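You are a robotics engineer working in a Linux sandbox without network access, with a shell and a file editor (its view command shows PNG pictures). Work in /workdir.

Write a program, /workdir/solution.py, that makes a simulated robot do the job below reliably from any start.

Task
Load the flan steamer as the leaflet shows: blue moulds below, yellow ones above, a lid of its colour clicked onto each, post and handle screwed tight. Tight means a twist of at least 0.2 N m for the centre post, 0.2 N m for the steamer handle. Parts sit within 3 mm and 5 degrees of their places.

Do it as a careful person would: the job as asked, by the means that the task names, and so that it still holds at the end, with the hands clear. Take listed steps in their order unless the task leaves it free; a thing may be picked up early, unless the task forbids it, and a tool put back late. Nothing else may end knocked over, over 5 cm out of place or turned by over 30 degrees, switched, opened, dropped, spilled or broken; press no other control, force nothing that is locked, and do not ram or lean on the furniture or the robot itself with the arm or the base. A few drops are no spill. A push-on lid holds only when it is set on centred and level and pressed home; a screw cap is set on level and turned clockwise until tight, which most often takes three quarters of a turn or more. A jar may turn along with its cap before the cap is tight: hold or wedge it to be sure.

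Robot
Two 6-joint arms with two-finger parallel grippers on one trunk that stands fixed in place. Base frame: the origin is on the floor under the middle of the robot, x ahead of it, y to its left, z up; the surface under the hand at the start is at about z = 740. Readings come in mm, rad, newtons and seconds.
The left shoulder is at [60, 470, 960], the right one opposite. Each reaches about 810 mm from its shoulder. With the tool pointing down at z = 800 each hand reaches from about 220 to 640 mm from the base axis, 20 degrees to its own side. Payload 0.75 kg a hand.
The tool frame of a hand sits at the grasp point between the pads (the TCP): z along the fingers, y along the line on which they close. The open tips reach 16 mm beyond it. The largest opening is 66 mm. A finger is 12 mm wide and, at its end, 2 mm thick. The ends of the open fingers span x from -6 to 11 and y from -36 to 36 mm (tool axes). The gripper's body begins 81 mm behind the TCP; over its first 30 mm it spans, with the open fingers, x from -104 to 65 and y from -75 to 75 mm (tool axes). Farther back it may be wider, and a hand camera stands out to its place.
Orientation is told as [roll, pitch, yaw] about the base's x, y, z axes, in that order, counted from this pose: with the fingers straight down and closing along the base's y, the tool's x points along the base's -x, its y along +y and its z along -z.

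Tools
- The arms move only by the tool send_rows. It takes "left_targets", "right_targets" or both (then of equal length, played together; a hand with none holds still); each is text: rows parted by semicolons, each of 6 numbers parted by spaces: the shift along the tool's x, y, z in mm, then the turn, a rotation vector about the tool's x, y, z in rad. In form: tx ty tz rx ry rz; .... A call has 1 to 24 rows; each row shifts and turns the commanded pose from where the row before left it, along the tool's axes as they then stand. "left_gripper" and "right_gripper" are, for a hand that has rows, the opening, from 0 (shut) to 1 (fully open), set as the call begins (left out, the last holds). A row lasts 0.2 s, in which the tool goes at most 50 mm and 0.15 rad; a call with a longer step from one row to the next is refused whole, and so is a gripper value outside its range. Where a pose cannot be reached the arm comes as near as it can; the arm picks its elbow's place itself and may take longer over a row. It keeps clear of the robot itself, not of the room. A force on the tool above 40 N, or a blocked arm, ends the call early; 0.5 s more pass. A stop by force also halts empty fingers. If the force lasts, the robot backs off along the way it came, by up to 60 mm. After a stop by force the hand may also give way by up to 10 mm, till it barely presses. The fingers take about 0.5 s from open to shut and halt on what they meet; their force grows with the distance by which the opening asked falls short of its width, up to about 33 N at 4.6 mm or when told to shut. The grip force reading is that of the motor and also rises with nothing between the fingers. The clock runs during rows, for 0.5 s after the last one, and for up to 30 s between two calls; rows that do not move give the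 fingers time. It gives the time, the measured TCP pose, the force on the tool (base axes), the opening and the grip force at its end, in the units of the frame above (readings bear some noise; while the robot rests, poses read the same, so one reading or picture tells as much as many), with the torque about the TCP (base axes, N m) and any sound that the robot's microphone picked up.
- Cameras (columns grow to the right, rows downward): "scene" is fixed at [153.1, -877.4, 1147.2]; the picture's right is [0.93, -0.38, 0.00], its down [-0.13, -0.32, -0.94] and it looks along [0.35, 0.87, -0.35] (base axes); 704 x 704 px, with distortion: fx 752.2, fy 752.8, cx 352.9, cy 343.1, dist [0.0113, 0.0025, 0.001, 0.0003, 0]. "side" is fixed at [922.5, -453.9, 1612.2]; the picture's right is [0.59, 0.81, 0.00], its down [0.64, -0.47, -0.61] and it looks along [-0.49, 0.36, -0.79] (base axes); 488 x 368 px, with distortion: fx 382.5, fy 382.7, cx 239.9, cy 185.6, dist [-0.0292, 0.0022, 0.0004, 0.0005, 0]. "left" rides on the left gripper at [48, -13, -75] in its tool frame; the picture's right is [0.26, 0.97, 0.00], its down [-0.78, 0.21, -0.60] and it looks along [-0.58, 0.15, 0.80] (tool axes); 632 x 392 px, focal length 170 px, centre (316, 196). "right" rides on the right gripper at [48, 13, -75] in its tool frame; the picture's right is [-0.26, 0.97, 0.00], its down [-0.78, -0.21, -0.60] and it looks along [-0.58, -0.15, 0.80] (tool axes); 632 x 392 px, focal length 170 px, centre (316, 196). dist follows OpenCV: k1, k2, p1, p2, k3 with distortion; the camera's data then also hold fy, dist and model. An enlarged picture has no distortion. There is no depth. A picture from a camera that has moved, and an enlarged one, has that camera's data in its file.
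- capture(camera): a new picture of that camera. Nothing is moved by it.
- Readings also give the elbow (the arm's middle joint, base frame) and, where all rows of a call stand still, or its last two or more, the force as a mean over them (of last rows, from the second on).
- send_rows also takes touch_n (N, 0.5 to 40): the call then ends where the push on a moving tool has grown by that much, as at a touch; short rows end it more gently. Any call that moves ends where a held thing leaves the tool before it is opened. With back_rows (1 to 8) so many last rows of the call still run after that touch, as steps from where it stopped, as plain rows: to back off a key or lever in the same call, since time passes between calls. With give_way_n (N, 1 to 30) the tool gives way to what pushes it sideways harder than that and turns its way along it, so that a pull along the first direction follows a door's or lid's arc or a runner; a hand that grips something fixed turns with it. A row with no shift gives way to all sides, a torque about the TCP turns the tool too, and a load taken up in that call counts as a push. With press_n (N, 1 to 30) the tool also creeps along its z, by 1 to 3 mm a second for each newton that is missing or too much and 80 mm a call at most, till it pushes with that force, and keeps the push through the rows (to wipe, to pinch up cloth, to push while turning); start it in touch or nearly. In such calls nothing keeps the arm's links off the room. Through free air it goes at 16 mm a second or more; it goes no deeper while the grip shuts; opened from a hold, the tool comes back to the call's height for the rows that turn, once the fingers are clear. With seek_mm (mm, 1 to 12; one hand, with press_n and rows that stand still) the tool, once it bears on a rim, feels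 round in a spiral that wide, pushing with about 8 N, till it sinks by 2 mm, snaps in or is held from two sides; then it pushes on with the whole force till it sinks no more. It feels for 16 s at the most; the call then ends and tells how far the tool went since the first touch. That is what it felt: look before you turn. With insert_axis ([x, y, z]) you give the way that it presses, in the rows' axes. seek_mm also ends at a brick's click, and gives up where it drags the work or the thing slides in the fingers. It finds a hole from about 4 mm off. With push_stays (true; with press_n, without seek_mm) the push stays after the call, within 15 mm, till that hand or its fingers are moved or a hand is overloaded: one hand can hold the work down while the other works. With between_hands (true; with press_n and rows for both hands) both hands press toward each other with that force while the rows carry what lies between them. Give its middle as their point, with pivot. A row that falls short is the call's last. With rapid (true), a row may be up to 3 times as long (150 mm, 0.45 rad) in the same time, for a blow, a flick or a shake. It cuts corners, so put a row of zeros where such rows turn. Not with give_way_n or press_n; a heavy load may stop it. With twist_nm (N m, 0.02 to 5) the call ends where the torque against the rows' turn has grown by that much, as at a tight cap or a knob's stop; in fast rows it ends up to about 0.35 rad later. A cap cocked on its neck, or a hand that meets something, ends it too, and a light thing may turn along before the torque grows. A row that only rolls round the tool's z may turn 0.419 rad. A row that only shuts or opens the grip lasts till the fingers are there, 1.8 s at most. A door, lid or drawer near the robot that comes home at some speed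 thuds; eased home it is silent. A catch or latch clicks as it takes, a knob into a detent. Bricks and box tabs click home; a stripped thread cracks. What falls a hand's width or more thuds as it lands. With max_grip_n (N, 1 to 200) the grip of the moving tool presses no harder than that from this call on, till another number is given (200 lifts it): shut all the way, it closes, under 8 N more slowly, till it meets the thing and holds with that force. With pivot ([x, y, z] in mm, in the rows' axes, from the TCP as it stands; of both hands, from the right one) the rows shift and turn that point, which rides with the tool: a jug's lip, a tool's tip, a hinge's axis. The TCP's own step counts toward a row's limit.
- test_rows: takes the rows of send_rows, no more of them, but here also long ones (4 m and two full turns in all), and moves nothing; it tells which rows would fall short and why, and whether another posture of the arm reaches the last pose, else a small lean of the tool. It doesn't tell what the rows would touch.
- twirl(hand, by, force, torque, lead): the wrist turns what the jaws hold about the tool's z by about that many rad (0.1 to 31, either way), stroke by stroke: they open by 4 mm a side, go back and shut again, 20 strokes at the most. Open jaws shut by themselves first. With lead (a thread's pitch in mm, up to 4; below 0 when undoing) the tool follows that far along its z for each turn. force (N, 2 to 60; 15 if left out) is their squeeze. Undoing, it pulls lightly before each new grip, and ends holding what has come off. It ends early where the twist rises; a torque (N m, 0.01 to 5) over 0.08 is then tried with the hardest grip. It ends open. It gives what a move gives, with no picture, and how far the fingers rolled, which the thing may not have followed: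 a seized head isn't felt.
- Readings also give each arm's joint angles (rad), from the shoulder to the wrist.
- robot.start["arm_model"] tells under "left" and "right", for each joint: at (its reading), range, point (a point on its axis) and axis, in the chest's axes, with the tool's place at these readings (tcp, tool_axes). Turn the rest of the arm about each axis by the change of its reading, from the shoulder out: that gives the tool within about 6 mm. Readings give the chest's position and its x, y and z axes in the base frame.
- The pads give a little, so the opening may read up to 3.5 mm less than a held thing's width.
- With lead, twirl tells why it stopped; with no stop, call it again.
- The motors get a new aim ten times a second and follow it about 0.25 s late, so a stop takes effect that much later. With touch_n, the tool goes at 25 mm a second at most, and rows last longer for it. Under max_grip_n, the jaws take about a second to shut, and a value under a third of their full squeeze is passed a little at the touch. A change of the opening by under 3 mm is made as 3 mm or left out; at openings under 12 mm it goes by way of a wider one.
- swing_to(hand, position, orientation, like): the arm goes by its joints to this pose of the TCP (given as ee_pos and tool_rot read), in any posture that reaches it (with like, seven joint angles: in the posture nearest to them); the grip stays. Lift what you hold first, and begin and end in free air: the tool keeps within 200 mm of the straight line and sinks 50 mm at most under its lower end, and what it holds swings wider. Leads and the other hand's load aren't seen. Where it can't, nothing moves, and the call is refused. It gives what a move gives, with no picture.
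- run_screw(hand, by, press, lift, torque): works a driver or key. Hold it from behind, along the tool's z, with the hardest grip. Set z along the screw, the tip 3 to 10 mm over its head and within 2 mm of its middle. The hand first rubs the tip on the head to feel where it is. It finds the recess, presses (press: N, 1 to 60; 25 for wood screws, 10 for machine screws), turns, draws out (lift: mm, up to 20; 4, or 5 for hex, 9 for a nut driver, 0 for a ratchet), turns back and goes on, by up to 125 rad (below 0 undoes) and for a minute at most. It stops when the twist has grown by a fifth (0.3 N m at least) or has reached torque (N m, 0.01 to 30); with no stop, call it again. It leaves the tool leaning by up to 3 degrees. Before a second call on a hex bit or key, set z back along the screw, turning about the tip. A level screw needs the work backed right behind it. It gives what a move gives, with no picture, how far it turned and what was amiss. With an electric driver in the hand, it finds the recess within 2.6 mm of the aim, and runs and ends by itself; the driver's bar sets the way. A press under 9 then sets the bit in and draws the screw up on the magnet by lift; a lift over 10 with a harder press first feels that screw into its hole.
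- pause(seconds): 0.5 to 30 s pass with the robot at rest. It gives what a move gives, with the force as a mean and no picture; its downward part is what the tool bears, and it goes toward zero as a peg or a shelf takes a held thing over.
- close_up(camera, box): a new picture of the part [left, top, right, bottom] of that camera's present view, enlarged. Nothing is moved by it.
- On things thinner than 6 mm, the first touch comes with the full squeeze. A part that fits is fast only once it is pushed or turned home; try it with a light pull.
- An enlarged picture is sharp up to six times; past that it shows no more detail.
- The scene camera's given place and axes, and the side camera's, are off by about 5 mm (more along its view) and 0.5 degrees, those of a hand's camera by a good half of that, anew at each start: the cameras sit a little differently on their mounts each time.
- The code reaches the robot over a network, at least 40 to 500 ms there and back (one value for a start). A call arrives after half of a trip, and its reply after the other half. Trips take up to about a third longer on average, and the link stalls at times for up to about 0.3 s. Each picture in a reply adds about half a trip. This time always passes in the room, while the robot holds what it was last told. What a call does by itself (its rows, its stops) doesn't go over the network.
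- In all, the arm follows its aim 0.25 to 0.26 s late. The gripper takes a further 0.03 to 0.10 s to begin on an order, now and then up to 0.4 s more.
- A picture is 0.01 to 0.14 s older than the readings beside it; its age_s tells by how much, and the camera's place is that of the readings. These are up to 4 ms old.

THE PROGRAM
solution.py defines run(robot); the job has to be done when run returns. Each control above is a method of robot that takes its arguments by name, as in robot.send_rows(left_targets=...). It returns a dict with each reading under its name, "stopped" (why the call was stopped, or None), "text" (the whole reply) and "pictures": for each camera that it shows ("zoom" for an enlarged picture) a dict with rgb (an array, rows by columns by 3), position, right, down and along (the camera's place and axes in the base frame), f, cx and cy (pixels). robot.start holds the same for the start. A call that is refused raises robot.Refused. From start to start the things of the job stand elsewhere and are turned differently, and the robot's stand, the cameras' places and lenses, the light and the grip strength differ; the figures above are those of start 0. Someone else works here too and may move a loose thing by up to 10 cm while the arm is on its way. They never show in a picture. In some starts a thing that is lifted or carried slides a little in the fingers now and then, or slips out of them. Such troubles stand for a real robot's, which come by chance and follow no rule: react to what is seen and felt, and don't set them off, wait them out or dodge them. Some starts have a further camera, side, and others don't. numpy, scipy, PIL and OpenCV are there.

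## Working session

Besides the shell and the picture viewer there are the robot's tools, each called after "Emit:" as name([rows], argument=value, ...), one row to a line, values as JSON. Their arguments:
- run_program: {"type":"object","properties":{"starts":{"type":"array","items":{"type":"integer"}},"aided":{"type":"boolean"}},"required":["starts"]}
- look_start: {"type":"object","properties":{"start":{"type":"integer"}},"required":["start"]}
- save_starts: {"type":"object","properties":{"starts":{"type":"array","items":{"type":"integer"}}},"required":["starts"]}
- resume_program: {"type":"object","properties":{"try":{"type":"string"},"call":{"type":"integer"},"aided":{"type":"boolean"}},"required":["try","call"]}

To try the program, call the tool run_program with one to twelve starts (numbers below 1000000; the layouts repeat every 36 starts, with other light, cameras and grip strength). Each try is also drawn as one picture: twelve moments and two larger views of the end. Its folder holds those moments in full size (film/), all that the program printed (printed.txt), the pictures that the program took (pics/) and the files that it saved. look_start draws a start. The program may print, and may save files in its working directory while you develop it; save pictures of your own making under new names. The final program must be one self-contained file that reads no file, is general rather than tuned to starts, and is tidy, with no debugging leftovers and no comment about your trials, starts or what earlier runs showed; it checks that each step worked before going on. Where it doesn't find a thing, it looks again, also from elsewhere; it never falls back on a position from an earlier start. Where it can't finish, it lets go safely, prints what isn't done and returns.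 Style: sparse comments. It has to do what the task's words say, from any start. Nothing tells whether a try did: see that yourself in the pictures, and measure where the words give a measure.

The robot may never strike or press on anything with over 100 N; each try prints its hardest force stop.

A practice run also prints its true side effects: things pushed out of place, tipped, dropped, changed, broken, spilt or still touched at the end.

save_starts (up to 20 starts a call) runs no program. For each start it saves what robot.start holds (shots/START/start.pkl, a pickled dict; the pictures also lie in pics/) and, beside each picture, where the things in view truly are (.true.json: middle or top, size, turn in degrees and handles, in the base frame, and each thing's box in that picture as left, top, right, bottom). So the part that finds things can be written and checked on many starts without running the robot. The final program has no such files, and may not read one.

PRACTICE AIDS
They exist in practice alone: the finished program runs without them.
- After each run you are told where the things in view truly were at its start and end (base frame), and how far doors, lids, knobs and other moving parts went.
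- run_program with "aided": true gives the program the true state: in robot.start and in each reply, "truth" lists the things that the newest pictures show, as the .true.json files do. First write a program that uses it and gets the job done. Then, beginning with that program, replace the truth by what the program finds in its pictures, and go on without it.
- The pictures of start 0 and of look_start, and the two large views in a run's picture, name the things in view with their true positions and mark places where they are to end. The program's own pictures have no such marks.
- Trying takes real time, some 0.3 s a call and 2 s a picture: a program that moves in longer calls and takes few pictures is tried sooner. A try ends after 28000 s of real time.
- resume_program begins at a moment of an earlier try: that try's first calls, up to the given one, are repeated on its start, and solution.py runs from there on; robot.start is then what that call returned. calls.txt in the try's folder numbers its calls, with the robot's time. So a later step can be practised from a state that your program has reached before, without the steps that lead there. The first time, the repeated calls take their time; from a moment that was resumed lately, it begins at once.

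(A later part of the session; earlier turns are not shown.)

```bash
cd /workdir/dev; cat p1_vision.py
```

```text
"""Loads the flan steamer: racks, moulds, lids, centre post and handle. Lengths in mm, angles in rad."""
from itertools import chain

import cv2
import numpy as np
from numpy.linalg import inv

UP = np.array([0.0, 0.0, 1.0])
TABLE = 740.0
DEG = np.pi / 180


# ---------------------------------------------------------------- geometry

def rot(vector):
    return cv2.Rodrigues(np.asarray(vector, float))[0]


def rotvec(R):
    skew = np.array([R[2, 1] - R[1, 2], R[0, 2] - R[2, 0], R[1, 0] - R[0, 1]]) / 2
    sine, cosine = np.linalg.norm(skew), (np.trace(R) - 1) / 2
    if sine < 1e-6:
        return skew if cosine > 0 else cv2.Rodrigues(np.ascontiguousarray(R))[0].ravel()
    return skew / sine * np.arctan2(sine, cosine)


def frame(position=(0, 0, 0), R=np.eye(3)):
    T = np.eye(4)
    T[:3, :3], T[:3, 3] = R, position
    return T


def upright(position, yaw=0.0):
    return frame(position, rot([0, 0, yaw]))


def apply(T, points):
    return np.asarray(points, float) @ T[:3, :3].T + T[:3, 3]


def nudged(T, step):
    return frame(T[:3, 3] + step[:3], rot(step[3:]) @ T[:3, :3])


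def difference(A, B):
    return np.r_[A[:3, 3] - B[:3, 3], rotvec(A[:3, :3] @ B[:3, :3].T)]


def raised(T, height):
    return frame(T[:3, 3] + height * UP, T[:3, :3])


def orthonormal(M):
    u, _, v = np.linalg.svd(np.asarray(M, float))
    return u @ v


def polar(radius, angle, z=0.0):
    return np.array([radius * np.cos(angle), radius * np.sin(angle), z])


def wrap(angle, period=2 * np.pi):
    return (angle + period / 2) % period - period / 2


def yaw_of(T):
    return np.arctan2(T[1, 0] - T[0, 1], T[0, 0] + T[1, 1])


def lean_of(T):
    return np.arccos(np.clip(T[2, 2], -1, 1))


def apart(a, b):
    return float(np.hypot(a[0] - b[0], a[1] - b[1]))


# ---------------------------------------------------------------- shapes of the parts

# Look of each material: log(R/G), log(B/G), and darkness.
LOOKS = {"table": (0.33, -0.30, 0), "blue": (-0.62, 0.55, 0), "yellow": (0.22, -1.35, 0), "red": (0.95, -0.1, 0),
         "cream": (0.07, -0.12, 0), "steel": (0.04, -0.05, 0), "dark": (0.03, -0.03, -1.1),
         "cocoa": (0.32, -0.28, 0), "custard": (0.11, -0.45, 0), "mirror": (0.2, -0.2, 0)}
MATERIALS = list(LOOKS)
LOOK = np.array(list(LOOKS.values()))
MIRROR = MATERIALS.index("mirror")


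class Shape:
    """Turned solids; a profile lists r, z, material, r, z, material, ..., r, z. `slack`: how far they are from round."""

    def __init__(self, *profiles, slack=0.4):
        faces, self.slack = [], slack
        for centre, p in profiles:
            faces += [(*centre[:2], p[i], p[i + 1], p[i + 3], p[i + 4], MATERIALS.index(p[i + 2]))
                      for i in range(0, len(p) - 2, 3)]
        self.faces = np.array(faces, float)
        circles = np.unique(np.r_[self.faces[:, [0, 1, 2, 3]], self.faces[:, [0, 1, 4, 5]]], axis=0)
        self.circles = circles[circles[:, 2] > 0]
        self.radius = (np.hypot(self.circles[:, 0], self.circles[:, 1]) + self.circles[:, 2]).max()
        self.height = self.faces[:, [3, 5]].max()
        self.outline = np.array([polar(r, a, z) for x, y, r, z in self.circles if x == y == 0
                                 for a in np.linspace(0, 2 * np.pi, 24 if r > 40 else 12, endpoint=False)])

    def cast(self, eye, rays):
        """Distance to the first face that each ray meets, and its material."""
        cx, cy, r0, z0, r1, z1, material = self.faces.T
        dx, dy, dz = rays.T[:, :, None]
        ox, oy, flat = eye[0] - cx, eye[1] - cy, z0 == z1
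        slope = (r1 - r0) / np.where(flat, 1, z1 - z0)
        re = r0 + slope * (eye[2] - z0)
        with np.errstate(all="ignore"):
            a = dx * dx + dy * dy - (slope * dz) ** 2
            b = ox * dx + oy * dy - re * slope * dz
            root = np.sqrt(b * b - a * (ox * ox + oy * oy - re * re))
            t = (z0 - eye[2]) / dz
            r = np.hypot(ox + t * dx, oy + t * dy)
            best = np.where(flat & (t > 0) & ((r - r0) * (r - r1) <= 0), t, np.inf)
            for t in ((-b - root) / a, (-b + root) / a):
                z = eye[2] + t * dz
                best = np.where(~flat & (t > 0) & ((z - z0) * (z - z1) <= 0) & (t < best), t, best)
        return best.min(1), material[best.argmin(1)].astype(int)

    def contours(self, eye, spacing):
        """Points and tangents on all circles and on the outlines of all cones."""
        points, tangents = [], []
        for cx, cy, r, z in self.circles:
            a = np.linspace(0, 2 * np.pi, int(np.clip(2 * np.pi * r / spacing, 10, 130)), endpoint=False)
            points.append(np.c_[cx + r * np.cos(a), cy + r * np.sin(a), np.full(len(a), z)])
            tangents.append(np.c_[-np.sin(a), np.cos(a), 0 * a])
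        for cx, cy, r0, z0, r1, z1, _ in self.faces:
            if z1 - z0 < 2 * spacing:
                continue
            cosine = (r0 + (r1 - r0) / (z1 - z0) * (eye[2] - z0)) / max(apart(eye, (cx, cy)), 1e-6)
            if abs(cosine) < 1:
                for a in np.arctan2(eye[1] - cy, eye[0] - cx) + np.arccos(cosine) * np.array([-1, 1]):
                    low, high = polar(r0, a, z0) + [cx, cy, 0], polar(r1, a, z1) + [cx, cy, 0]
                    n = int((z1 - z0) / spacing)
                    points.append(low + (np.arange(n)[:, None] + 0.5) / n * (high - low))
                    tangents.append(np.tile((high - low) / np.linalg.norm(high - low), (n, 1)))
        return np.concatenate(points), np.concatenate(tangents)


AXIS = (0, 0)
RING_RADIUS, PLATE, HUB = 52.0, 3.0, 20.0
BOSS, POST_HEAD, STUD, MOULD_HEIGHT = 18.0, 68.0, 31.0, 45.0
RINGS = [polar(RING_RADIUS, a * DEG, PLATE) for a in (0, 120, 240)]
HOLES = [polar(r, (a + b) * DEG, PLATE) for a in (60, 180, 300)
         for r, b in ((35, 0), (52, 0), (69, 0), (69, 13), (69, -13))]
PAN = Shape((AXIS, (88, 0, "red", 97, 6, "red", 97, 23, "red", 96, 24, "red", 91.7, 24, "red", 91, 6, "cream",
                    24, 6, "mirror", 22, BOSS, "steel", 4, BOSS, "mirror", 4, 47.8, "mirror", 3, 49, "steel", 0, 49)))
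RACK = Shape((AXIS, (82, 0.8, "mirror", 82, PLATE, "steel", 11, PLATE, "steel", 11, HUB, "steel", 0, HUB)),
             *[(c, (27.5, PLATE, "steel", 27.5, 9, "steel", 24.8, 9, "steel", 24.3, PLATE)) for c in RINGS],
             *[(c, (3.9, PLATE + 0.05, "dark", 0, PLATE + 0.05)) for c in HOLES])
MOULDS = {colour: Shape((AXIS, (0, 0, colour, 21, 0, colour, 22.6, 2, colour, 27.6, 42.4, "mirror", 28, 42.4, "mirror",
                                28, MOULD_HEIGHT, "steel", 26.4, MOULD_HEIGHT, filling, 25.5, 36, filling, 0, 36)))
          for colour, filling in (("blue", "cocoa"), ("yellow", "custard"))}
LIDS = {colour: Shape((AXIS, (0, 0, colour, 31.3, 0, colour, 31.3, 5.8, colour, 30.4, 8.6, colour, 7, 10.5, "dark",
                              8.5, 22.5, "dark", 6.6, 24.9, "dark", 0, 24.9))) for colour in ("blue", "yellow")}
POST = Shape((AXIS, (9, 0, "mirror", 9, 51, "mirror", 15, 52.5, "mirror", 15, 67, "steel", 14.2, POST_HEAD, "steel",
                     4, POST_HEAD, "mirror", 4, 97.8, "mirror", 3, 99, "steel", 0, 99)))
HANDLE = Shape((AXIS, (9, 0, "mirror", 9, 49.5, "dark", 9.5, 49.5, "dark", 17.7, 56.3, "dark", 17.7, 70, "dark",
                       12.4, 75, "dark", 0, 76)), slack=0.9)
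STAND = Shape(*[((x, 0), (30, 0, "table", 30, 14, "table", 4, 14, "mirror", 4, 28, "steel", 0, 28)) for x in (0, 81)])


# ---------------------------------------------------------------- pictures

WORK_AREA = np.array([[255, -520], [820, 760]])
HUES = {"red": lambda red, blue, light: (red + blue > 0.25) & (red > 0.4),
        "blue": lambda red, blue, light: red - blue < -0.02,
        "yellow": lambda red, blue, light: red + blue < -0.17,
        "grey": lambda red, blue, light: (np.abs(red - blue - 0.15) < 0.17) & (light > -0.45),
        "dark": lambda red, blue, light: (np.abs(red - blue - 0.25) < 0.3) & (light < -0.45),
        "wood": lambda red, blue, light: np.hypot(red - 0.33, blue + 0.3) < 0.17,
        "pine": lambda red, blue, light: (red + blue < -0.05) & (red - blue > 0.45) & (light > 0)}


class View:
    """One picture with its camera's pose; `hidden` are convex clouds of points that block it."""

    def __init__(self, picture, pose, hidden=()):
        self.pose, self.f = pose, picture["f"]
        self.centre = np.array([picture["cx"], picture["cy"]])
        self.rgb = cv2.GaussianBlur(np.asarray(picture["rgb"], np.float32), (0, 0), 0.6)
        log = np.log(cv2.GaussianBlur(self.rgb, (0, 0), 0.6) + 12)
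        self.look = np.dstack([log[..., 0] - log[..., 1], log[..., 2] - log[..., 1], log.max(2)])
        self.size, self.plain = np.array(self.rgb.shape[1::-1]), None
        self.free = np.ones(self.rgb.shape[:2], np.uint8)
        for cloud in hidden:
            cv2.fillConvexPoly(self.free, cv2.convexHull(self.project(cloud).astype(np.int32)), 0)
        self.free = cv2.erode(self.free, np.ones((9, 9), np.uint8), borderValue=0)

    def project(self, points):
        local = apply(inv(self.pose), points)
        return local[:, :2] / np.maximum(local[:, 2:], 3) * self.f + self.centre

    def rays(self, uv):
        rays = np.c_[(uv - self.centre) / self.f, np.ones(len(uv))] @ self.pose[:3, :3].T
        return rays / np.linalg.norm(rays, axis=1)[:, None]

    def sees(self, points):
        uv = np.clip(self.project(points), 0, self.size - 1).round().astype(int)
        return (self.free[uv[:, 1], uv[:, 0]] > 0) & (apply(inv(self.pose), points)[:, 2] > 15)

    def scale(self, point):
        """Pixels per mm at a point."""
        return self.f / np.linalg.norm(point - self.pose[:3, 3])

    def sample(self, image, points):
        uv = np.clip(self.project(points), 0, self.size - 1).round().astype(int)
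        return image[uv[:, 1], uv[:, 0]] * self.sees(points)

    def tinted(self, hue):
        """Which pixels have this hue, with the table's wood as the measure of light and colour cast."""
        if self.plain is None:
            points = np.c_[np.mgrid[280:680:8, -440:640:8].reshape(2, -1).T, np.full(50 * 135, TABLE)]
            uv = self.project(points[self.sees(points)]).round().astype(int)
            wood = self.look[uv[:, 1], uv[:, 0]]
            wood = wood[np.abs(wood[:, :2] - LOOK[0, :2]).max(1) < 0.2]
            cast = np.median(wood, axis=0) - LOOK[0] if len(wood) > 20 else [0, 0, np.median(self.look[..., 2])]
            self.plain = np.moveaxis(self.look - cast, 2, 0)
        return HUES[hue](*self.plain)

    def blobs(self, hue, radii, height, known):
        """Middles of rings or discs of the hue at this height, other than the known clouds; best first."""
        mask = self.tinted(hue).astype(np.float32)
        for cloud in known:
            if self.sees(cloud).any():
                cv2.fillConvexPoly(mask, cv2.convexHull(self.project(cloud).astype(np.int32)), 0)
        (x0, y0), (x1, y1) = WORK_AREA + [[-120], [120]]
        cells = np.mgrid[x0:x1:3, y0:y1:3]
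        points = np.c_[cells.reshape(2, -1).T, np.full(cells[0].size, height)]
        plan = self.sample(mask, points).reshape(cells[0].shape).astype(np.float32)
        r = np.hypot(*np.mgrid[-135:136:3, -135:136:3])
        inside, outside = (r >= radii[0]) & (r <= radii[1]), (r > radii[1] + 8) & (r < radii[1] + 30)
        score = cv2.GaussianBlur(cv2.filter2D(plan, -1, inside / inside.sum() - outside / outside.sum()), (0, 0), 2)
        peaks = (score >= cv2.dilate(score, np.ones((int(radii[1] / 1.5) | 1,) * 2, np.uint8))) & (score > 0.08)
        points = points[peaks.ravel()][np.argsort(-score[peaks])]
        return points[((points[:, :2] > WORK_AREA[0]) & (points[:, :2] < WORK_AREA[1])).all(1)]

    def cast(self, uv, bodies):
        rays = self.rays(uv)
        depth, material = np.full(len(uv), np.inf), np.zeros(len(uv), int)
        for shape, pose in bodies:
            eye, local = apply(inv(pose), self.pose[:3, 3]), rays @ pose[:3, :3]
            miss = np.linalg.norm(np.cross(local, [0, 0, shape.height / 2] - eye), axis=1)
            near = np.flatnonzero(miss < np.hypot(shape.radius, shape.height / 2))
            if len(near):
                d, m = shape.cast(eye, local[near])
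                material[near] = np.where(d < depth[near], m, material[near])
                depth[near] = np.minimum(d, depth[near])
        return depth, material

    def edges(self, bodies, others=()):
        """The bodies' visible edges: points, normals in the picture, and the change of look across them."""
        points, tangents, eye = [], [], self.pose[:3, 3]
        for shape, pose in bodies:
            p, t = shape.contours(apply(inv(pose), eye), max(4 / self.scale(pose[:3, 3]), 1.2))
            points.append(apply(pose, p))
            tangents.append(t @ pose[:3, :3].T)
        points, tangents = np.concatenate(points), np.concatenate(tangents)
        seen = self.sees(points)
        points, tangents = points[seen], tangents[seen]
        uv = self.project(points)
        normals = (self.project(points + 0.1 * tangents) - uv)[:, ::-1] * [1, -1]
        normals /= np.linalg.norm(normals, axis=1)[:, None] + 1e-9
        depth, material = self.cast(np.r_[uv + 0.35 * normals, uv - 0.35 * normals], [*bodies, *others])
        depth, (outer, inner) = depth.reshape(2, -1), material.reshape(2, -1)
        change = LOOK[outer] - LOOK[inner]
        faint = np.linalg.norm(change, axis=1) < 0.3
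        change[faint] = 0
        keep = (np.abs(depth.min(0) - np.linalg.norm(points - eye, axis=1)) < 2 + 4 / self.scale(bodies[0][1][:3, 3]))
        keep &= (outer != inner) & (~faint | (outer == MIRROR) | (inner == MIRROR))
        return points[keep], normals[keep], change[keep]

    def across(self, image, uv, normals, offsets):
        at = (uv[:, None] + normals[:, None] * offsets[..., None]).astype(np.float32)
        return cv2.remap(image, at[..., 0], at[..., 1], cv2.INTER_LINEAR, borderMode=cv2.BORDER_REPLICATE)

    def responses(self, uv, normals, change, reach):
        """How well the picture matches each edge at whole pixels from -reach to reach; 1 is as expected."""
        look = self.across(self.look, uv, normals, np.arange(-reach - 1.5, reach + 2))
        step = look[:, 3:] - look[:, :-3]
        strength = (change ** 2).sum(1)[:, None]
        signed = np.einsum("ntc,nc->nt", step, change) / np.maximum(strength, 1e-6)
        plain = np.linalg.norm(step, axis=2)
        return np.where(strength > 0, signed + 0.5 * np.tanh(plain / 0.5) * (signed > -0.1), np.tanh(plain / 0.4))

    def match(self, uv, normals, change, reach):
        """Offset of the best match along each normal, nan where there is none."""
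        response = self.responses(uv, normals, change, reach + 1)
        mid, t = response[:, 1:-1], np.arange(-reach, reach + 1)
        peak = (mid >= response[:, :-2]) & (mid >= response[:, 2:]) & (mid > 0.25)
        score = peak * np.sqrt(np.clip(mid, 0, 1.5)) * np.exp(-(t / reach) ** 2)
        offsets = t[score.argmax(1)][:, None] + np.arange(-2, 2.1, 0.5)
        slope = (np.diff(self.across(self.rgb, uv, normals, offsets), axis=1) ** 2).sum(2) + 1e-3
        found = (slope * (offsets[:, 1:] - 0.25)).sum(1) / slope.sum(1)
        return np.where(peak.any(1), found, np.nan)

    def jacobian(self, points, normals, centre):
        """Pixels along each normal per shift, and per turn about the centre."""
        local = apply(inv(self.pose), points)
        slope = np.c_[normals, -(normals * local[:, :2]).sum(1) / local[:, 2]] * (self.f / local[:, 2:])
        slope = slope @ self.pose[:3, :3].T
        return np.c_[slope, np.cross(points - centre, slope)]


class Fit:
    """Where a rigid group of bodies really stands in a view, starting from a guess of its pose.

    `spread` is how far the guess may be off (mm across, mm up, rad of lean, rad of yaw); `search` widens the
    first step by so many mm, `search_yaw` by so many rad."""

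    def __init__(self, view, pose, parts, others=(), spread=(5, 3, 0.03, 0.03), search=0.0, search_yaw=0.0):
        self.view, self.pose, self.parts, self.others = view, pose, parts, others
        self.share, self.count, self.information = 0.0, 0, np.zeros((6, 6))
        self.prior = np.diag(1 / np.array(spread, float)[[0, 0, 1, 2, 2, 3]] ** 2)
        if search:
            self.search(search, search_yaw)
        if search > 15 or search_yaw:
            self.search(5, min(search_yaw, 0.05))
        guess = self.pose
        for reaches in ((7, 5, 4), (2.5, 1.5), (1.0, 0.6, 0.6))[search <= 15:]:
            self.refine(guess, reaches)

    def edges(self):
        return self.view.edges([(shape, self.pose @ place) for shape, place in self.parts], self.others)

    def search(self, span, turn):
        points, normals, change = self.edges()
        if len(points) < 12:
            return
        some = np.unique(np.linspace(0, len(points) - 1, 260).astype(int))
        points, normals, change = points[some], normals[some], change[some]
        view, centre = self.view, self.pose[:3, 3]
        step = max(span / 16, 1.2 / view.scale(centre), 0.7)
        ticks = np.arange(-round(span / step), round(span / step) + 1) * step
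        shifts = np.array([(x, y, 0) for x in ticks for y in ticks if np.hypot(x, y) <= span + step / 2])
        width = max(1.5, 0.75 * step * view.scale(centre))
        look = cv2.GaussianBlur(view.look, (0, 0), width / 2) if width > 1.6 else view.look
        strength, best = (change ** 2).sum(1), (-np.inf, None)
        for yaw in np.linspace(-turn, turn, 2 * int(np.ceil(turn / 0.035)) + 1):
            R = rot(self.pose[:3, 2] * yaw)
            moved = ((points - centre) @ R.T + centre + shifts[:, None]).reshape(-1, 3)
            uv = view.project(moved).reshape(len(shifts), -1, 2)
            a, b = (cv2.remap(look, (uv + s * width * normals).astype(np.float32), None, cv2.INTER_LINEAR,
                              borderMode=cv2.BORDER_REPLICATE) for s in (1, -1))
            signed = np.clip(np.einsum("snc,nc->sn", a - b, change) / np.maximum(strength, 1e-6), -0.3, 0.8)
            score = np.where(strength > 0, signed, np.minimum(np.linalg.norm(a - b, axis=2), 0.3))
            score = (score * view.sees(moved).reshape(len(shifts), -1)).sum(1)
            if score.max() > best[0]:
                best = score.max(), frame(centre + shifts[score.argmax()], R @ self.pose[:3, :3])
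        self.pose = best[1]

    def refine(self, guess, reaches):
        points, normals, change = self.edges()
        self.share, self.count = 0.0, len(points)
        if self.count < 12:
            return
        view, local = self.view, apply(inv(self.pose), points)
        scale = view.scale(points.mean(0))
        weight = np.where(change.any(1), 1, 0.4) * min(1, 40 / self.count) / 0.35 ** 2
        slack = max(1.5, self.parts[0][0].slack * scale)
        for reach in reaches:
            reach = int(np.clip(np.ceil(reach * scale), np.ceil(slack), 14))
            uv = view.project(apply(self.pose, local))
            offsets = view.match(uv, normals, change, reach)
            found = ~np.isnan(offsets)
            targets = uv + np.nan_to_num(offsets)[:, None] * normals
            for softness in np.maximum(reach / np.array([2, 3, 5]), 0.7 * slack):
                points = apply(self.pose, local)
                error = ((targets - view.project(points)) * normals).sum(1)
                J = view.jacobian(points, normals, self.pose[:3, 3])
                w = weight * found / (1 + (error / softness) ** 2) ** 2
                self.information = J.T * w @ J
                step = np.linalg.solve(self.information + self.prior,
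                                       J.T @ (w * error) - self.prior @ difference(self.pose, guess))
                self.pose = nudged(self.pose, step)
        self.share = float(np.average(found & (np.abs(error) < slack), weights=weight))

    def mismatch(self):
        """The area in which blue or yellow is seen where it shouldn't be, or wood in its place, over the bodies' own."""
        view, bodies = self.view, [(shape, self.pose @ place) for shape, place in self.parts]
        uv = view.project(np.concatenate([apply(pose, shape.outline) for shape, pose in bodies]))
        pad = 0.15 * np.ptp(uv, axis=0)
        uv = np.array(np.meshgrid(*np.linspace(uv.min(0) - pad, uv.max(0) + pad, 26).T)).reshape(2, -1).T
        u, v = np.clip(uv, 0, view.size - 1).astype(int).T
        material, free = np.array(MATERIALS)[view.cast(uv, [*bodies, *self.others])[1]], view.free[v, u] > 0
        wrong = (view.tinted("blue")[v, u] & (material != "blue")
                 | view.tinted("yellow")[v, u] & ~np.isin(material, ["yellow", "custard"])
                 | view.tinted("wood")[v, u] & np.isin(material, ["blue", "yellow"]))
        return (wrong & free).sum() / max((np.isfinite(view.cast(uv, bodies)[0]) & free).sum(), 1)

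    def good(self, share=0.55, count=25):
        return self.share >= share and self.count >= count


def best_of(fits, enough):
    """The best of the fits, which are made one by one until one is good enough."""
    best = None
    for fit in fits:
        best = fit if best is None or fit.share > best.share else best
        if best.share > enough:
            break
    return best


def alone(shape):
    return [(shape, np.eye(4))]
```

```bash
cd /workdir/dev; cat p2_arm.py
```

```text
# ---------------------------------------------------------------- the arms

TIP = np.array([3.5, 0.0, 16.0])
FULL_WIDTH, WRIST, REACH = 66.0, 200.0, 590.0
JOINTS = [0, 1, 3, 4, 5, 6]
STIFFNESS = np.array([43, 250, 227, 10, 37, 10]) * 1e3
DOWN = np.diag([-1.0, 1.0, -1.0])


class Trouble(Exception):
    """A step went wrong and has to be taken again."""


class Stopped(Trouble):
    """The robot ended a move by itself."""


def tool_axes(azimuth, tilt):
    """Fingers down, then tilted outward about the line on which they close."""
    return rot([0, 0, azimuth]) @ rot([0, -tilt, 0]) @ DOWN


def azimuth_of(hand):
    return np.arctan2(-hand[0, 1], hand[1, 1])


def finger(side, width, heights=(0, 45, 62)):
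    return TIP + [(x, side * (width / 2 + y), -h) for h in heights for x in (-4.8 - 0.34 * h, 4.8 + 0.21 * h)
                  for y in (0.09 * h, 2.4 + 0.4 * h)]


def blinds(width):
    """The parts of the hand that its camera sees, as convex clouds."""
    root = ((17, -32), (24, -38), (28, -47), (28, -70), (-26, -70), (-22, -45))
    return [*(finger(side, width) for side in (1, -1)), block((-32, -76, -68), (20, 76, -68), 200),
            *(np.array([(x, side * (width / 2 + y), z) for x, z in root for y in (8, 27)]) for side in (1, -1))]


def block(low, high, step=16):
    axes = [np.linspace(a, b, int(np.ceil((b - a) / step)) + 1) for a, b in zip(low, high)]
    return np.array(np.meshgrid(*axes)).reshape(3, -1).T


HAND_BODY = np.r_[block((-32, -76, -102), (28, 76, -68)), block((28, -25, -92), (65, 25, -62)),
                  block((-110, -25, -138), (-32, 25, -88), 26), block((-33, -36, -230), (33, 36, -102), 33)]


def hand_cloud(width):
    heights = np.arange(0, 80, 8)
    return np.r_[HAND_BODY, finger(1, width, heights), finger(-1, width, heights)]


def blend(A, B, part):
    return nudged(A, part * difference(B, A))


class Arm:
    """One arm. `hand` is its true pose, from the joint readings and their offsets as learnt from pictures."""

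    def __init__(self, robot, name):
        self.robot, self.name, self.side = robot, name, 1 if name == "left" else -1
        start, model = robot.start, robot.start["arm_model"][name]
        chest = frame(start["chest position"], orthonormal(np.transpose(start["chest axes"])))
        self.home, self.limits = np.array(model["at"])[JOINTS], np.array(model["range"])[JOINTS]
        self.points = apply(chest, model["point"])[JOINTS]
        self.axes = np.array(model["axis"])[JOINTS] @ chest[:3, :3].T
        self.axes /= np.linalg.norm(self.axes, axis=1)[:, None]
        self.tool = chest @ frame(model["tcp"], orthonormal(np.transpose(model["tool_axes"])))
        self.shoulder = self.points[1]
        self.offsets, self.variance = np.zeros(6), np.diag(np.array([5, 12, 12, 50, 50, 40]) ** 2 * 1e-6)
        self.extra_lag, self.origin = np.zeros((2, 6)), np.zeros(3)
        self.load, self.snapped = None, False
        self.take(start)
        self.aim = self.q.copy()
        s = self.side
        self.mount = frame((48.1, -12.85 * s, -75), orthonormal(
            [[0.2562 * s, -0.7758, -0.5767], [0.9666, 0.2057 * s, 0.1527 * s], [0, -0.5966, 0.8025]]))

    def take(self, reply):
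        self.reply = reply
        self.q = np.array(reply[self.name + "_joint angles"])[JOINTS]
        self.width = reply[self.name + "_width"]
        self.snapped |= any(sound in str(reply.get("heard")) for sound in ("snap", "click"))
        record(self, reply)  #D
        return reply

    @property
    def hand(self):
        return self.fk(self.q + self.offsets)

    def chain(self, q):
        T, axes, points = np.eye(4), [], []
        for axis, point, angle in zip(self.axes, self.points, q - self.home):
            axes.append(T[:3, :3] @ axis)
            points.append(apply(T, point))
            R = rot(axis * angle)
            T = T @ frame(point - R @ point, R)
        return T @ self.tool, np.array(axes), np.array(points)

    def fk(self, q):
        return self.chain(q)[0]

    def jacobian(self, q, point):
        _, axes, points = self.chain(q)
        return np.r_[np.cross(axes, point - points).T, axes.T]

    def ik(self, goal, q):
        """Joint readings at which the hand truly has this pose, or None."""
        q = q + self.offsets
        for _ in range(30):
            pose = self.fk(q)
            step = np.linalg.lstsq(self.jacobian(q, pose[:3, 3]), difference(goal, pose), rcond=None)[0]
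            q = q + step / max(1, np.abs(step).max() / 0.3)
            if np.abs(step).max() < 1e-4:
                return q - self.offsets
        return None

    def allows(self, q, margin):
        """Whether the joints keep this share of their margins from the limits and from a straight or twisted wrist."""
        room = np.ptp(self.limits, axis=1) / 2 - margin * np.array([0.14, 0.025, 0.14, 0.14, 0.14, 0.14])
        return (q is not None and q[4] > 0.15 + 0.15 * margin and abs(q[3]) < 1.8 - 0.5 * margin
                and (np.abs(q - self.limits.mean(1)) < room).all())

    def stretch(self, goal):
        return np.linalg.norm(goal[:3, 3] - WRIST * goal[:3, 2] - self.shoulder)

    def posture(self, goal):
        bearing = self.bearing(goal[:3, 3] - WRIST * goal[:3, 2])
        guess = np.array([-self.side * bearing, 0.5, 1.3, 0, 1.2, self.side * wrap(azimuth_of(goal) - bearing)])
        return self.ik(goal, guess)

    def reaches(self, goal, extra=0):
        """With a load in hand, less is kept in reserve than for a plan."""
        return (self.stretch(goal) <= min(REACH + extra + 9 * bool(self.load), REACH + 11)
                and self.allows(self.posture(goal), 0.6 if self.load else 1))

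    def forearm(self, hand):
        """Points under the forearm, taken as level."""
        wrist = hand[:3, 3] - WRIST * hand[:3, 2]
        return np.array([wrist - polar(back, self.bearing(wrist), 45) for back in range(0, 200, 30)])

    def shift(self, by):
        self.points, self.shoulder, self.origin = self.points + by, self.shoulder + by, self.origin + by
        self.tool = frame(by) @ self.tool

    def bearing(self, point):
        return np.arctan2(point[1] - self.shoulder[1], point[0] - self.shoulder[0])

    def calibrate(self, fit, height):
        """Learns the joints' offsets from a thing known to stand level at this height; gives the change of pose."""
        before, pose = self.hand, fit.pose
        H = self.jacobian(self.q + self.offsets, pose[:3, 3])[2:5]
        noise = np.linalg.inv(fit.information + fit.prior)[2:5, 2:5] * 4 + np.diag([2.0, 0.006, 0.006]) ** 2
        error = np.array([height - pose[2, 3], pose[1, 2], -pose[0, 2]])
        gain = self.variance @ H.T @ np.linalg.inv(H @ self.variance @ H.T + noise)
        self.offsets = self.offsets + gain @ error
        self.variance = (np.eye(6) - gain @ H) @ self.variance + np.diag([0, 0.3, 0.3, 0.6, 0.6, 0.3]) ** 2 * 1e-6
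        return self.hand @ inv(before)

    def find_mount(self, picture):
        """Corrects the camera's place on the hand by the outlines of the fingertips; tells if they were seen."""
        view, lines = View(picture, self.mount), []
        for side in (1, -1):
            corner = finger(side, self.width, (0, 34))
            for a, b, n in ((7, 3, 30), (2, 0, 12), (0, 4, 30)):
                along = np.linspace(0.1, 0.9, n)[:, None] * (corner[b] - corner[a])
                lines.append(np.c_[corner[a] + along, np.tile(side * (corner[a] - corner[b]), (n, 1))])
        points, tangents = np.hsplit(np.concatenate(lines), 2)
        normals = (view.project(points + 1e-3 * tangents) - view.project(points))[:, ::-1] * [1, -1]
        normals /= np.linalg.norm(normals, axis=1)[:, None]
        shifts, scale = block([-14] * 3, [14] * 3, 1.4), view.scale(TIP)
        uv = view.project((points[::3] + shifts[:, None]).reshape(-1, 3)).reshape(len(shifts), -1, 2)
        outside, inside = (cv2.remap(view.look[..., 2], (uv + s * scale * normals[::3]).astype(np.float32), None,
                                     cv2.INTER_LINEAR, borderMode=cv2.BORDER_REPLICATE) for s in (1.4, -1.4))
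        eye, prior = self.mount[:3, 3], np.diag(1 / np.array([6, 6, 6, 0.008, 0.008, 0.008]) ** 2)
        change = np.r_[shifts[np.minimum(outside - inside, 0.6).sum(1).argmax()], 0, 0, 0]
        for reach in (2.5, 1.5, 1, 1, 1):
            reach, moved = int(np.ceil(reach * scale)), apply(nudged(frame(eye), change), points - eye)
            offsets = view.match(view.project(moved), normals, np.tile(UP, (len(points), 1)), reach)
            weight = np.nan_to_num(2 / (1 + (2 * offsets / reach) ** 2) ** 2)
            J = view.jacobian(moved, normals, eye + change[:3])
            change += np.linalg.solve(J.T * weight @ J + prior, J.T @ np.nan_to_num(weight * offsets) - prior @ change)
        seen = np.mean(np.abs(offsets) < 0.4 * scale) > 0.65
        log("mount", self.name, change * [1, 1, 1, 57, 57, 57], np.mean(np.abs(offsets) < 0.4 * scale))  #D
        if seen:
            self.mount = frame(eye) @ inv(nudged(frame(eye), change)) @ self.mount
        return seen

    def view(self, points=None):
        """A picture of the hand's camera, enlarged to show the given points."""
        camera, zoom = self.hand @ self.mount, 1
        lens = self.robot.start["pictures"][self.name]
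        size = np.array(lens["rgb"].shape[1::-1])
        if points is not None:
            local = apply(inv(camera), points)
            uv = np.clip(local[:, :2] / np.maximum(local[:, 2:], 3) * lens["f"] + [lens["cx"], lens["cy"]], 0, size)
            zoom = min((size / (np.ptp(uv, axis=0) + 10)).min(), 5.5)
        if zoom > 1.2:
            half = size / zoom / 2
            middle = np.clip((uv.min(0) + uv.max(0)) / 2, half, size - half)
            box = [int(round(v)) for v in (*(middle - half), *(middle + half))]
            picture = self.robot.close_up(camera=self.name, box=box)["pictures"]["zoom"]
        else:
            picture = self.robot.capture(camera=self.name)["pictures"][self.name]
        return View(picture, camera, [apply(self.hand, cloud) for cloud in blinds(self.width)])

    def lag(self, q, rising):
        """How far each joint's command lies from the joint, as friction and weight hold it back."""
        lever = apart(self.chain(q)[2][4], self.shoulder)
        up, down = [4.5, -0.016 * lever, -2, 2.5, 3, 5], [-4.5, -0.07 * lever, -19, -2.5, -3, -5]
        return np.where(rising, up, down) * 1e-3 + np.where(rising, self.extra_lag[1], self.extra_lag[0])

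    def sync(self, q=None):
        """Sets the commanded pose outright, which rows then count from."""
        q = self.q if q is None else q
        aim = q + (self.lag(q, True) + self.lag(q, False)) / 2
        pose = frame(-self.origin) @ self.fk(aim)
        R = pose[:3, :3] @ DOWN
        angles = [np.arctan2(R[2, 1], R[2, 2]), -np.arcsin(R[2, 0]), np.arctan2(R[1, 0], R[0, 0])]
        reply = self.robot.swing_to(hand=self.name, position=pose[:3, 3].tolist(),
                                    orientation=[float(a) for a in angles], like=np.insert(q, 2, 0).tolist())
        self.aim = aim
        self.take(reply)

    def untwist(self):
        """Takes an arm that has got into a bad posture up into free air and swings it into an easy one."""
        for _ in range(int(max(TABLE + 300 - self.hand[2, 3], 0) / 40)):
            rows = "%.2f %.2f %.2f 0 0 0" % tuple(40 * UP @ self.hand[:3, :3])
            self.take(self.robot.send_rows(**{self.name + "_targets": rows}))
        bearing = self.bearing(self.hand[:3, 3])
        self.sync(self.posture(frame(self.shoulder + polar(400, bearing, 80), tool_axes(bearing, 0))))

    def send(self, rows, width=None, **options):
        if width is not None:
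            options[self.name + "_gripper"] = float(np.clip(width / FULL_WIDTH, 0, 1))
        options[self.name + "_targets"] = "; ".join(" ".join(f"{v:.5f}" for v in row) for row in rows)
        reply = self.take(self.robot.send_rows(**options))
        if reply["stopped"]:
            self.aim = self.q.copy()
        if self.load and self.width < 0.6 * self.load.kind.width:
            raise Trouble(f"the {self.load.kind.name} slipped out of the fingers")
        if reply["stopped"] and "torque" not in str(reply["stopped"]):
            raise Stopped(f"the {self.name} hand was {reply['stopped']}")
        if "out of reach" in reply["text"]:
            raise Stopped(f"the {self.name} hand fell short")
        return reply

    def grip(self, width, rows=1, **options):
        return self.send(np.zeros((rows, 6)), width, **options)

    def path(self, goals, pace):
        """Joint readings along straight lines through the goals, one for each row, or None."""
        path, pose = [self.q], self.hand
        for goal in goals:
            step = difference(goal, pose)
            n = int(np.ceil(max(np.linalg.norm(step[:3]) / pace, np.linalg.norm(step[3:]) / 0.14, 1)))
            parts = [*np.arange(n + 1) / n]
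            while len(parts) > 1:
                q = self.ik(blend(pose, goal, parts[1]), path[-1])
                if q is not None and np.abs(q - path[-1]).max() > 0.25 and parts[1] - parts[0] > 0.1 / n:
                    parts.insert(1, (parts[0] + parts[1]) / 2)
                elif self.allows(q, 0.1):
                    path, parts = [*path, q], parts[1:]
                else:
                    return None
            pose = goal
        return path[1:]

    def move(self, *goals, pace=40.0, focus=TIP, width=None, free=True, rest=1, **options):
        """Moves through the goals, placing the point `focus` of the hand as exactly as the joints allow."""
        path = self.path(goals, pace)
        if path is None:
            raise Trouble(f"the {self.name} hand can't reach {goals[-1][:3, 3].round()}")
        # The wrist's joints stick and slip, so small turns are left out and the others make up for them.
        idle = np.abs(np.array(path) - self.q).max(0) < [0, 0, 0, 0.01, 0.01, 0.015]
        for q in path:
            J = self.jacobian(q + self.offsets, apply(self.fk(q + self.offsets), focus))[:3]
            q[:3] += np.linalg.solve(J[:, :3], J @ (idle * (q - self.q)))
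            q[idle] = self.q[idle]
        at, first, rows, rising, moved = self.q.copy(), self.q, [], np.zeros(6, bool), np.zeros(6)
        for q in path:
            going = np.abs(q - at) > 0.0009
            moved = np.where(going & (rising != (q > at)), 0, moved) + going * np.abs(q - at)
            rising, at = np.where(going, q > at, rising), np.where(going, q, at)
            aim = np.where(going, q + self.lag(q, rising), self.aim)
            rows += self.rows(self.fk(self.aim), self.fk(aim))
            self.aim = aim
        rows += [np.zeros(6)] * rest
        for k in range(0, len(rows), 24):
            if self.send(rows[k:k + 24], width, **options)["stopped"]:
                return
        if free:
            miss = np.clip(at - self.q, -0.012, 0.012) * np.where(moved > 0.012, 0.35, 0.1 * (moved > 0))
            self.extra_lag += miss * np.where([~rising, rising], 1, 0.25)
        log("  move", self.name[0], len(rows), apply(self.hand, focus) - apply(goals[-1], focus), "dq", ((self.q - at) * 1e3).round(), "by", ((at - first) * 1e3).round(), "F", self.reply[self.name + "_wrist_force"], level=2)  #D

    def roll(self, angle, width=None, **options):
        """Turns the last joint alone; clockwise from above for a hand that points down."""
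        n = int(abs(angle) / 0.41) + 1
        self.aim = self.aim - [0, 0, 0, 0, 0, self.side * angle]
        self.send([[0, 0, 0, 0, 0, angle / n]] * n + [np.zeros(6)], width, **options)

    def push(self, force, focus=TIP, rows=3):
        """Bears on what the point `focus` of the hand touches with this force, by the joints' own springiness."""
        torque = force @ self.jacobian(self.q + self.offsets, apply(self.hand, focus))[:3]
        rising, falling = self.lag(self.q, True), self.lag(self.q, False)
        share = 0.5 + 0.5 * np.tanh(torque / STIFFNESS / 0.02)
        aim = self.q + share * rising + (1 - share) * falling + torque / STIFFNESS
        rows, self.aim = self.rows(self.fk(self.aim), self.fk(aim), rows), aim
        return self.send(rows)

    @staticmethod
    def rows(A, B, least=1):
        step = difference(B, A)
        n = max(int(max(np.linalg.norm(step[:3]) / 49.5, np.linalg.norm(step[3:]) / 0.148)) + 1, least)
        return [(step.reshape(2, 3) @ blend(A, B, k / n)[:3, :3]).ravel() / n for k in range(n)]
```

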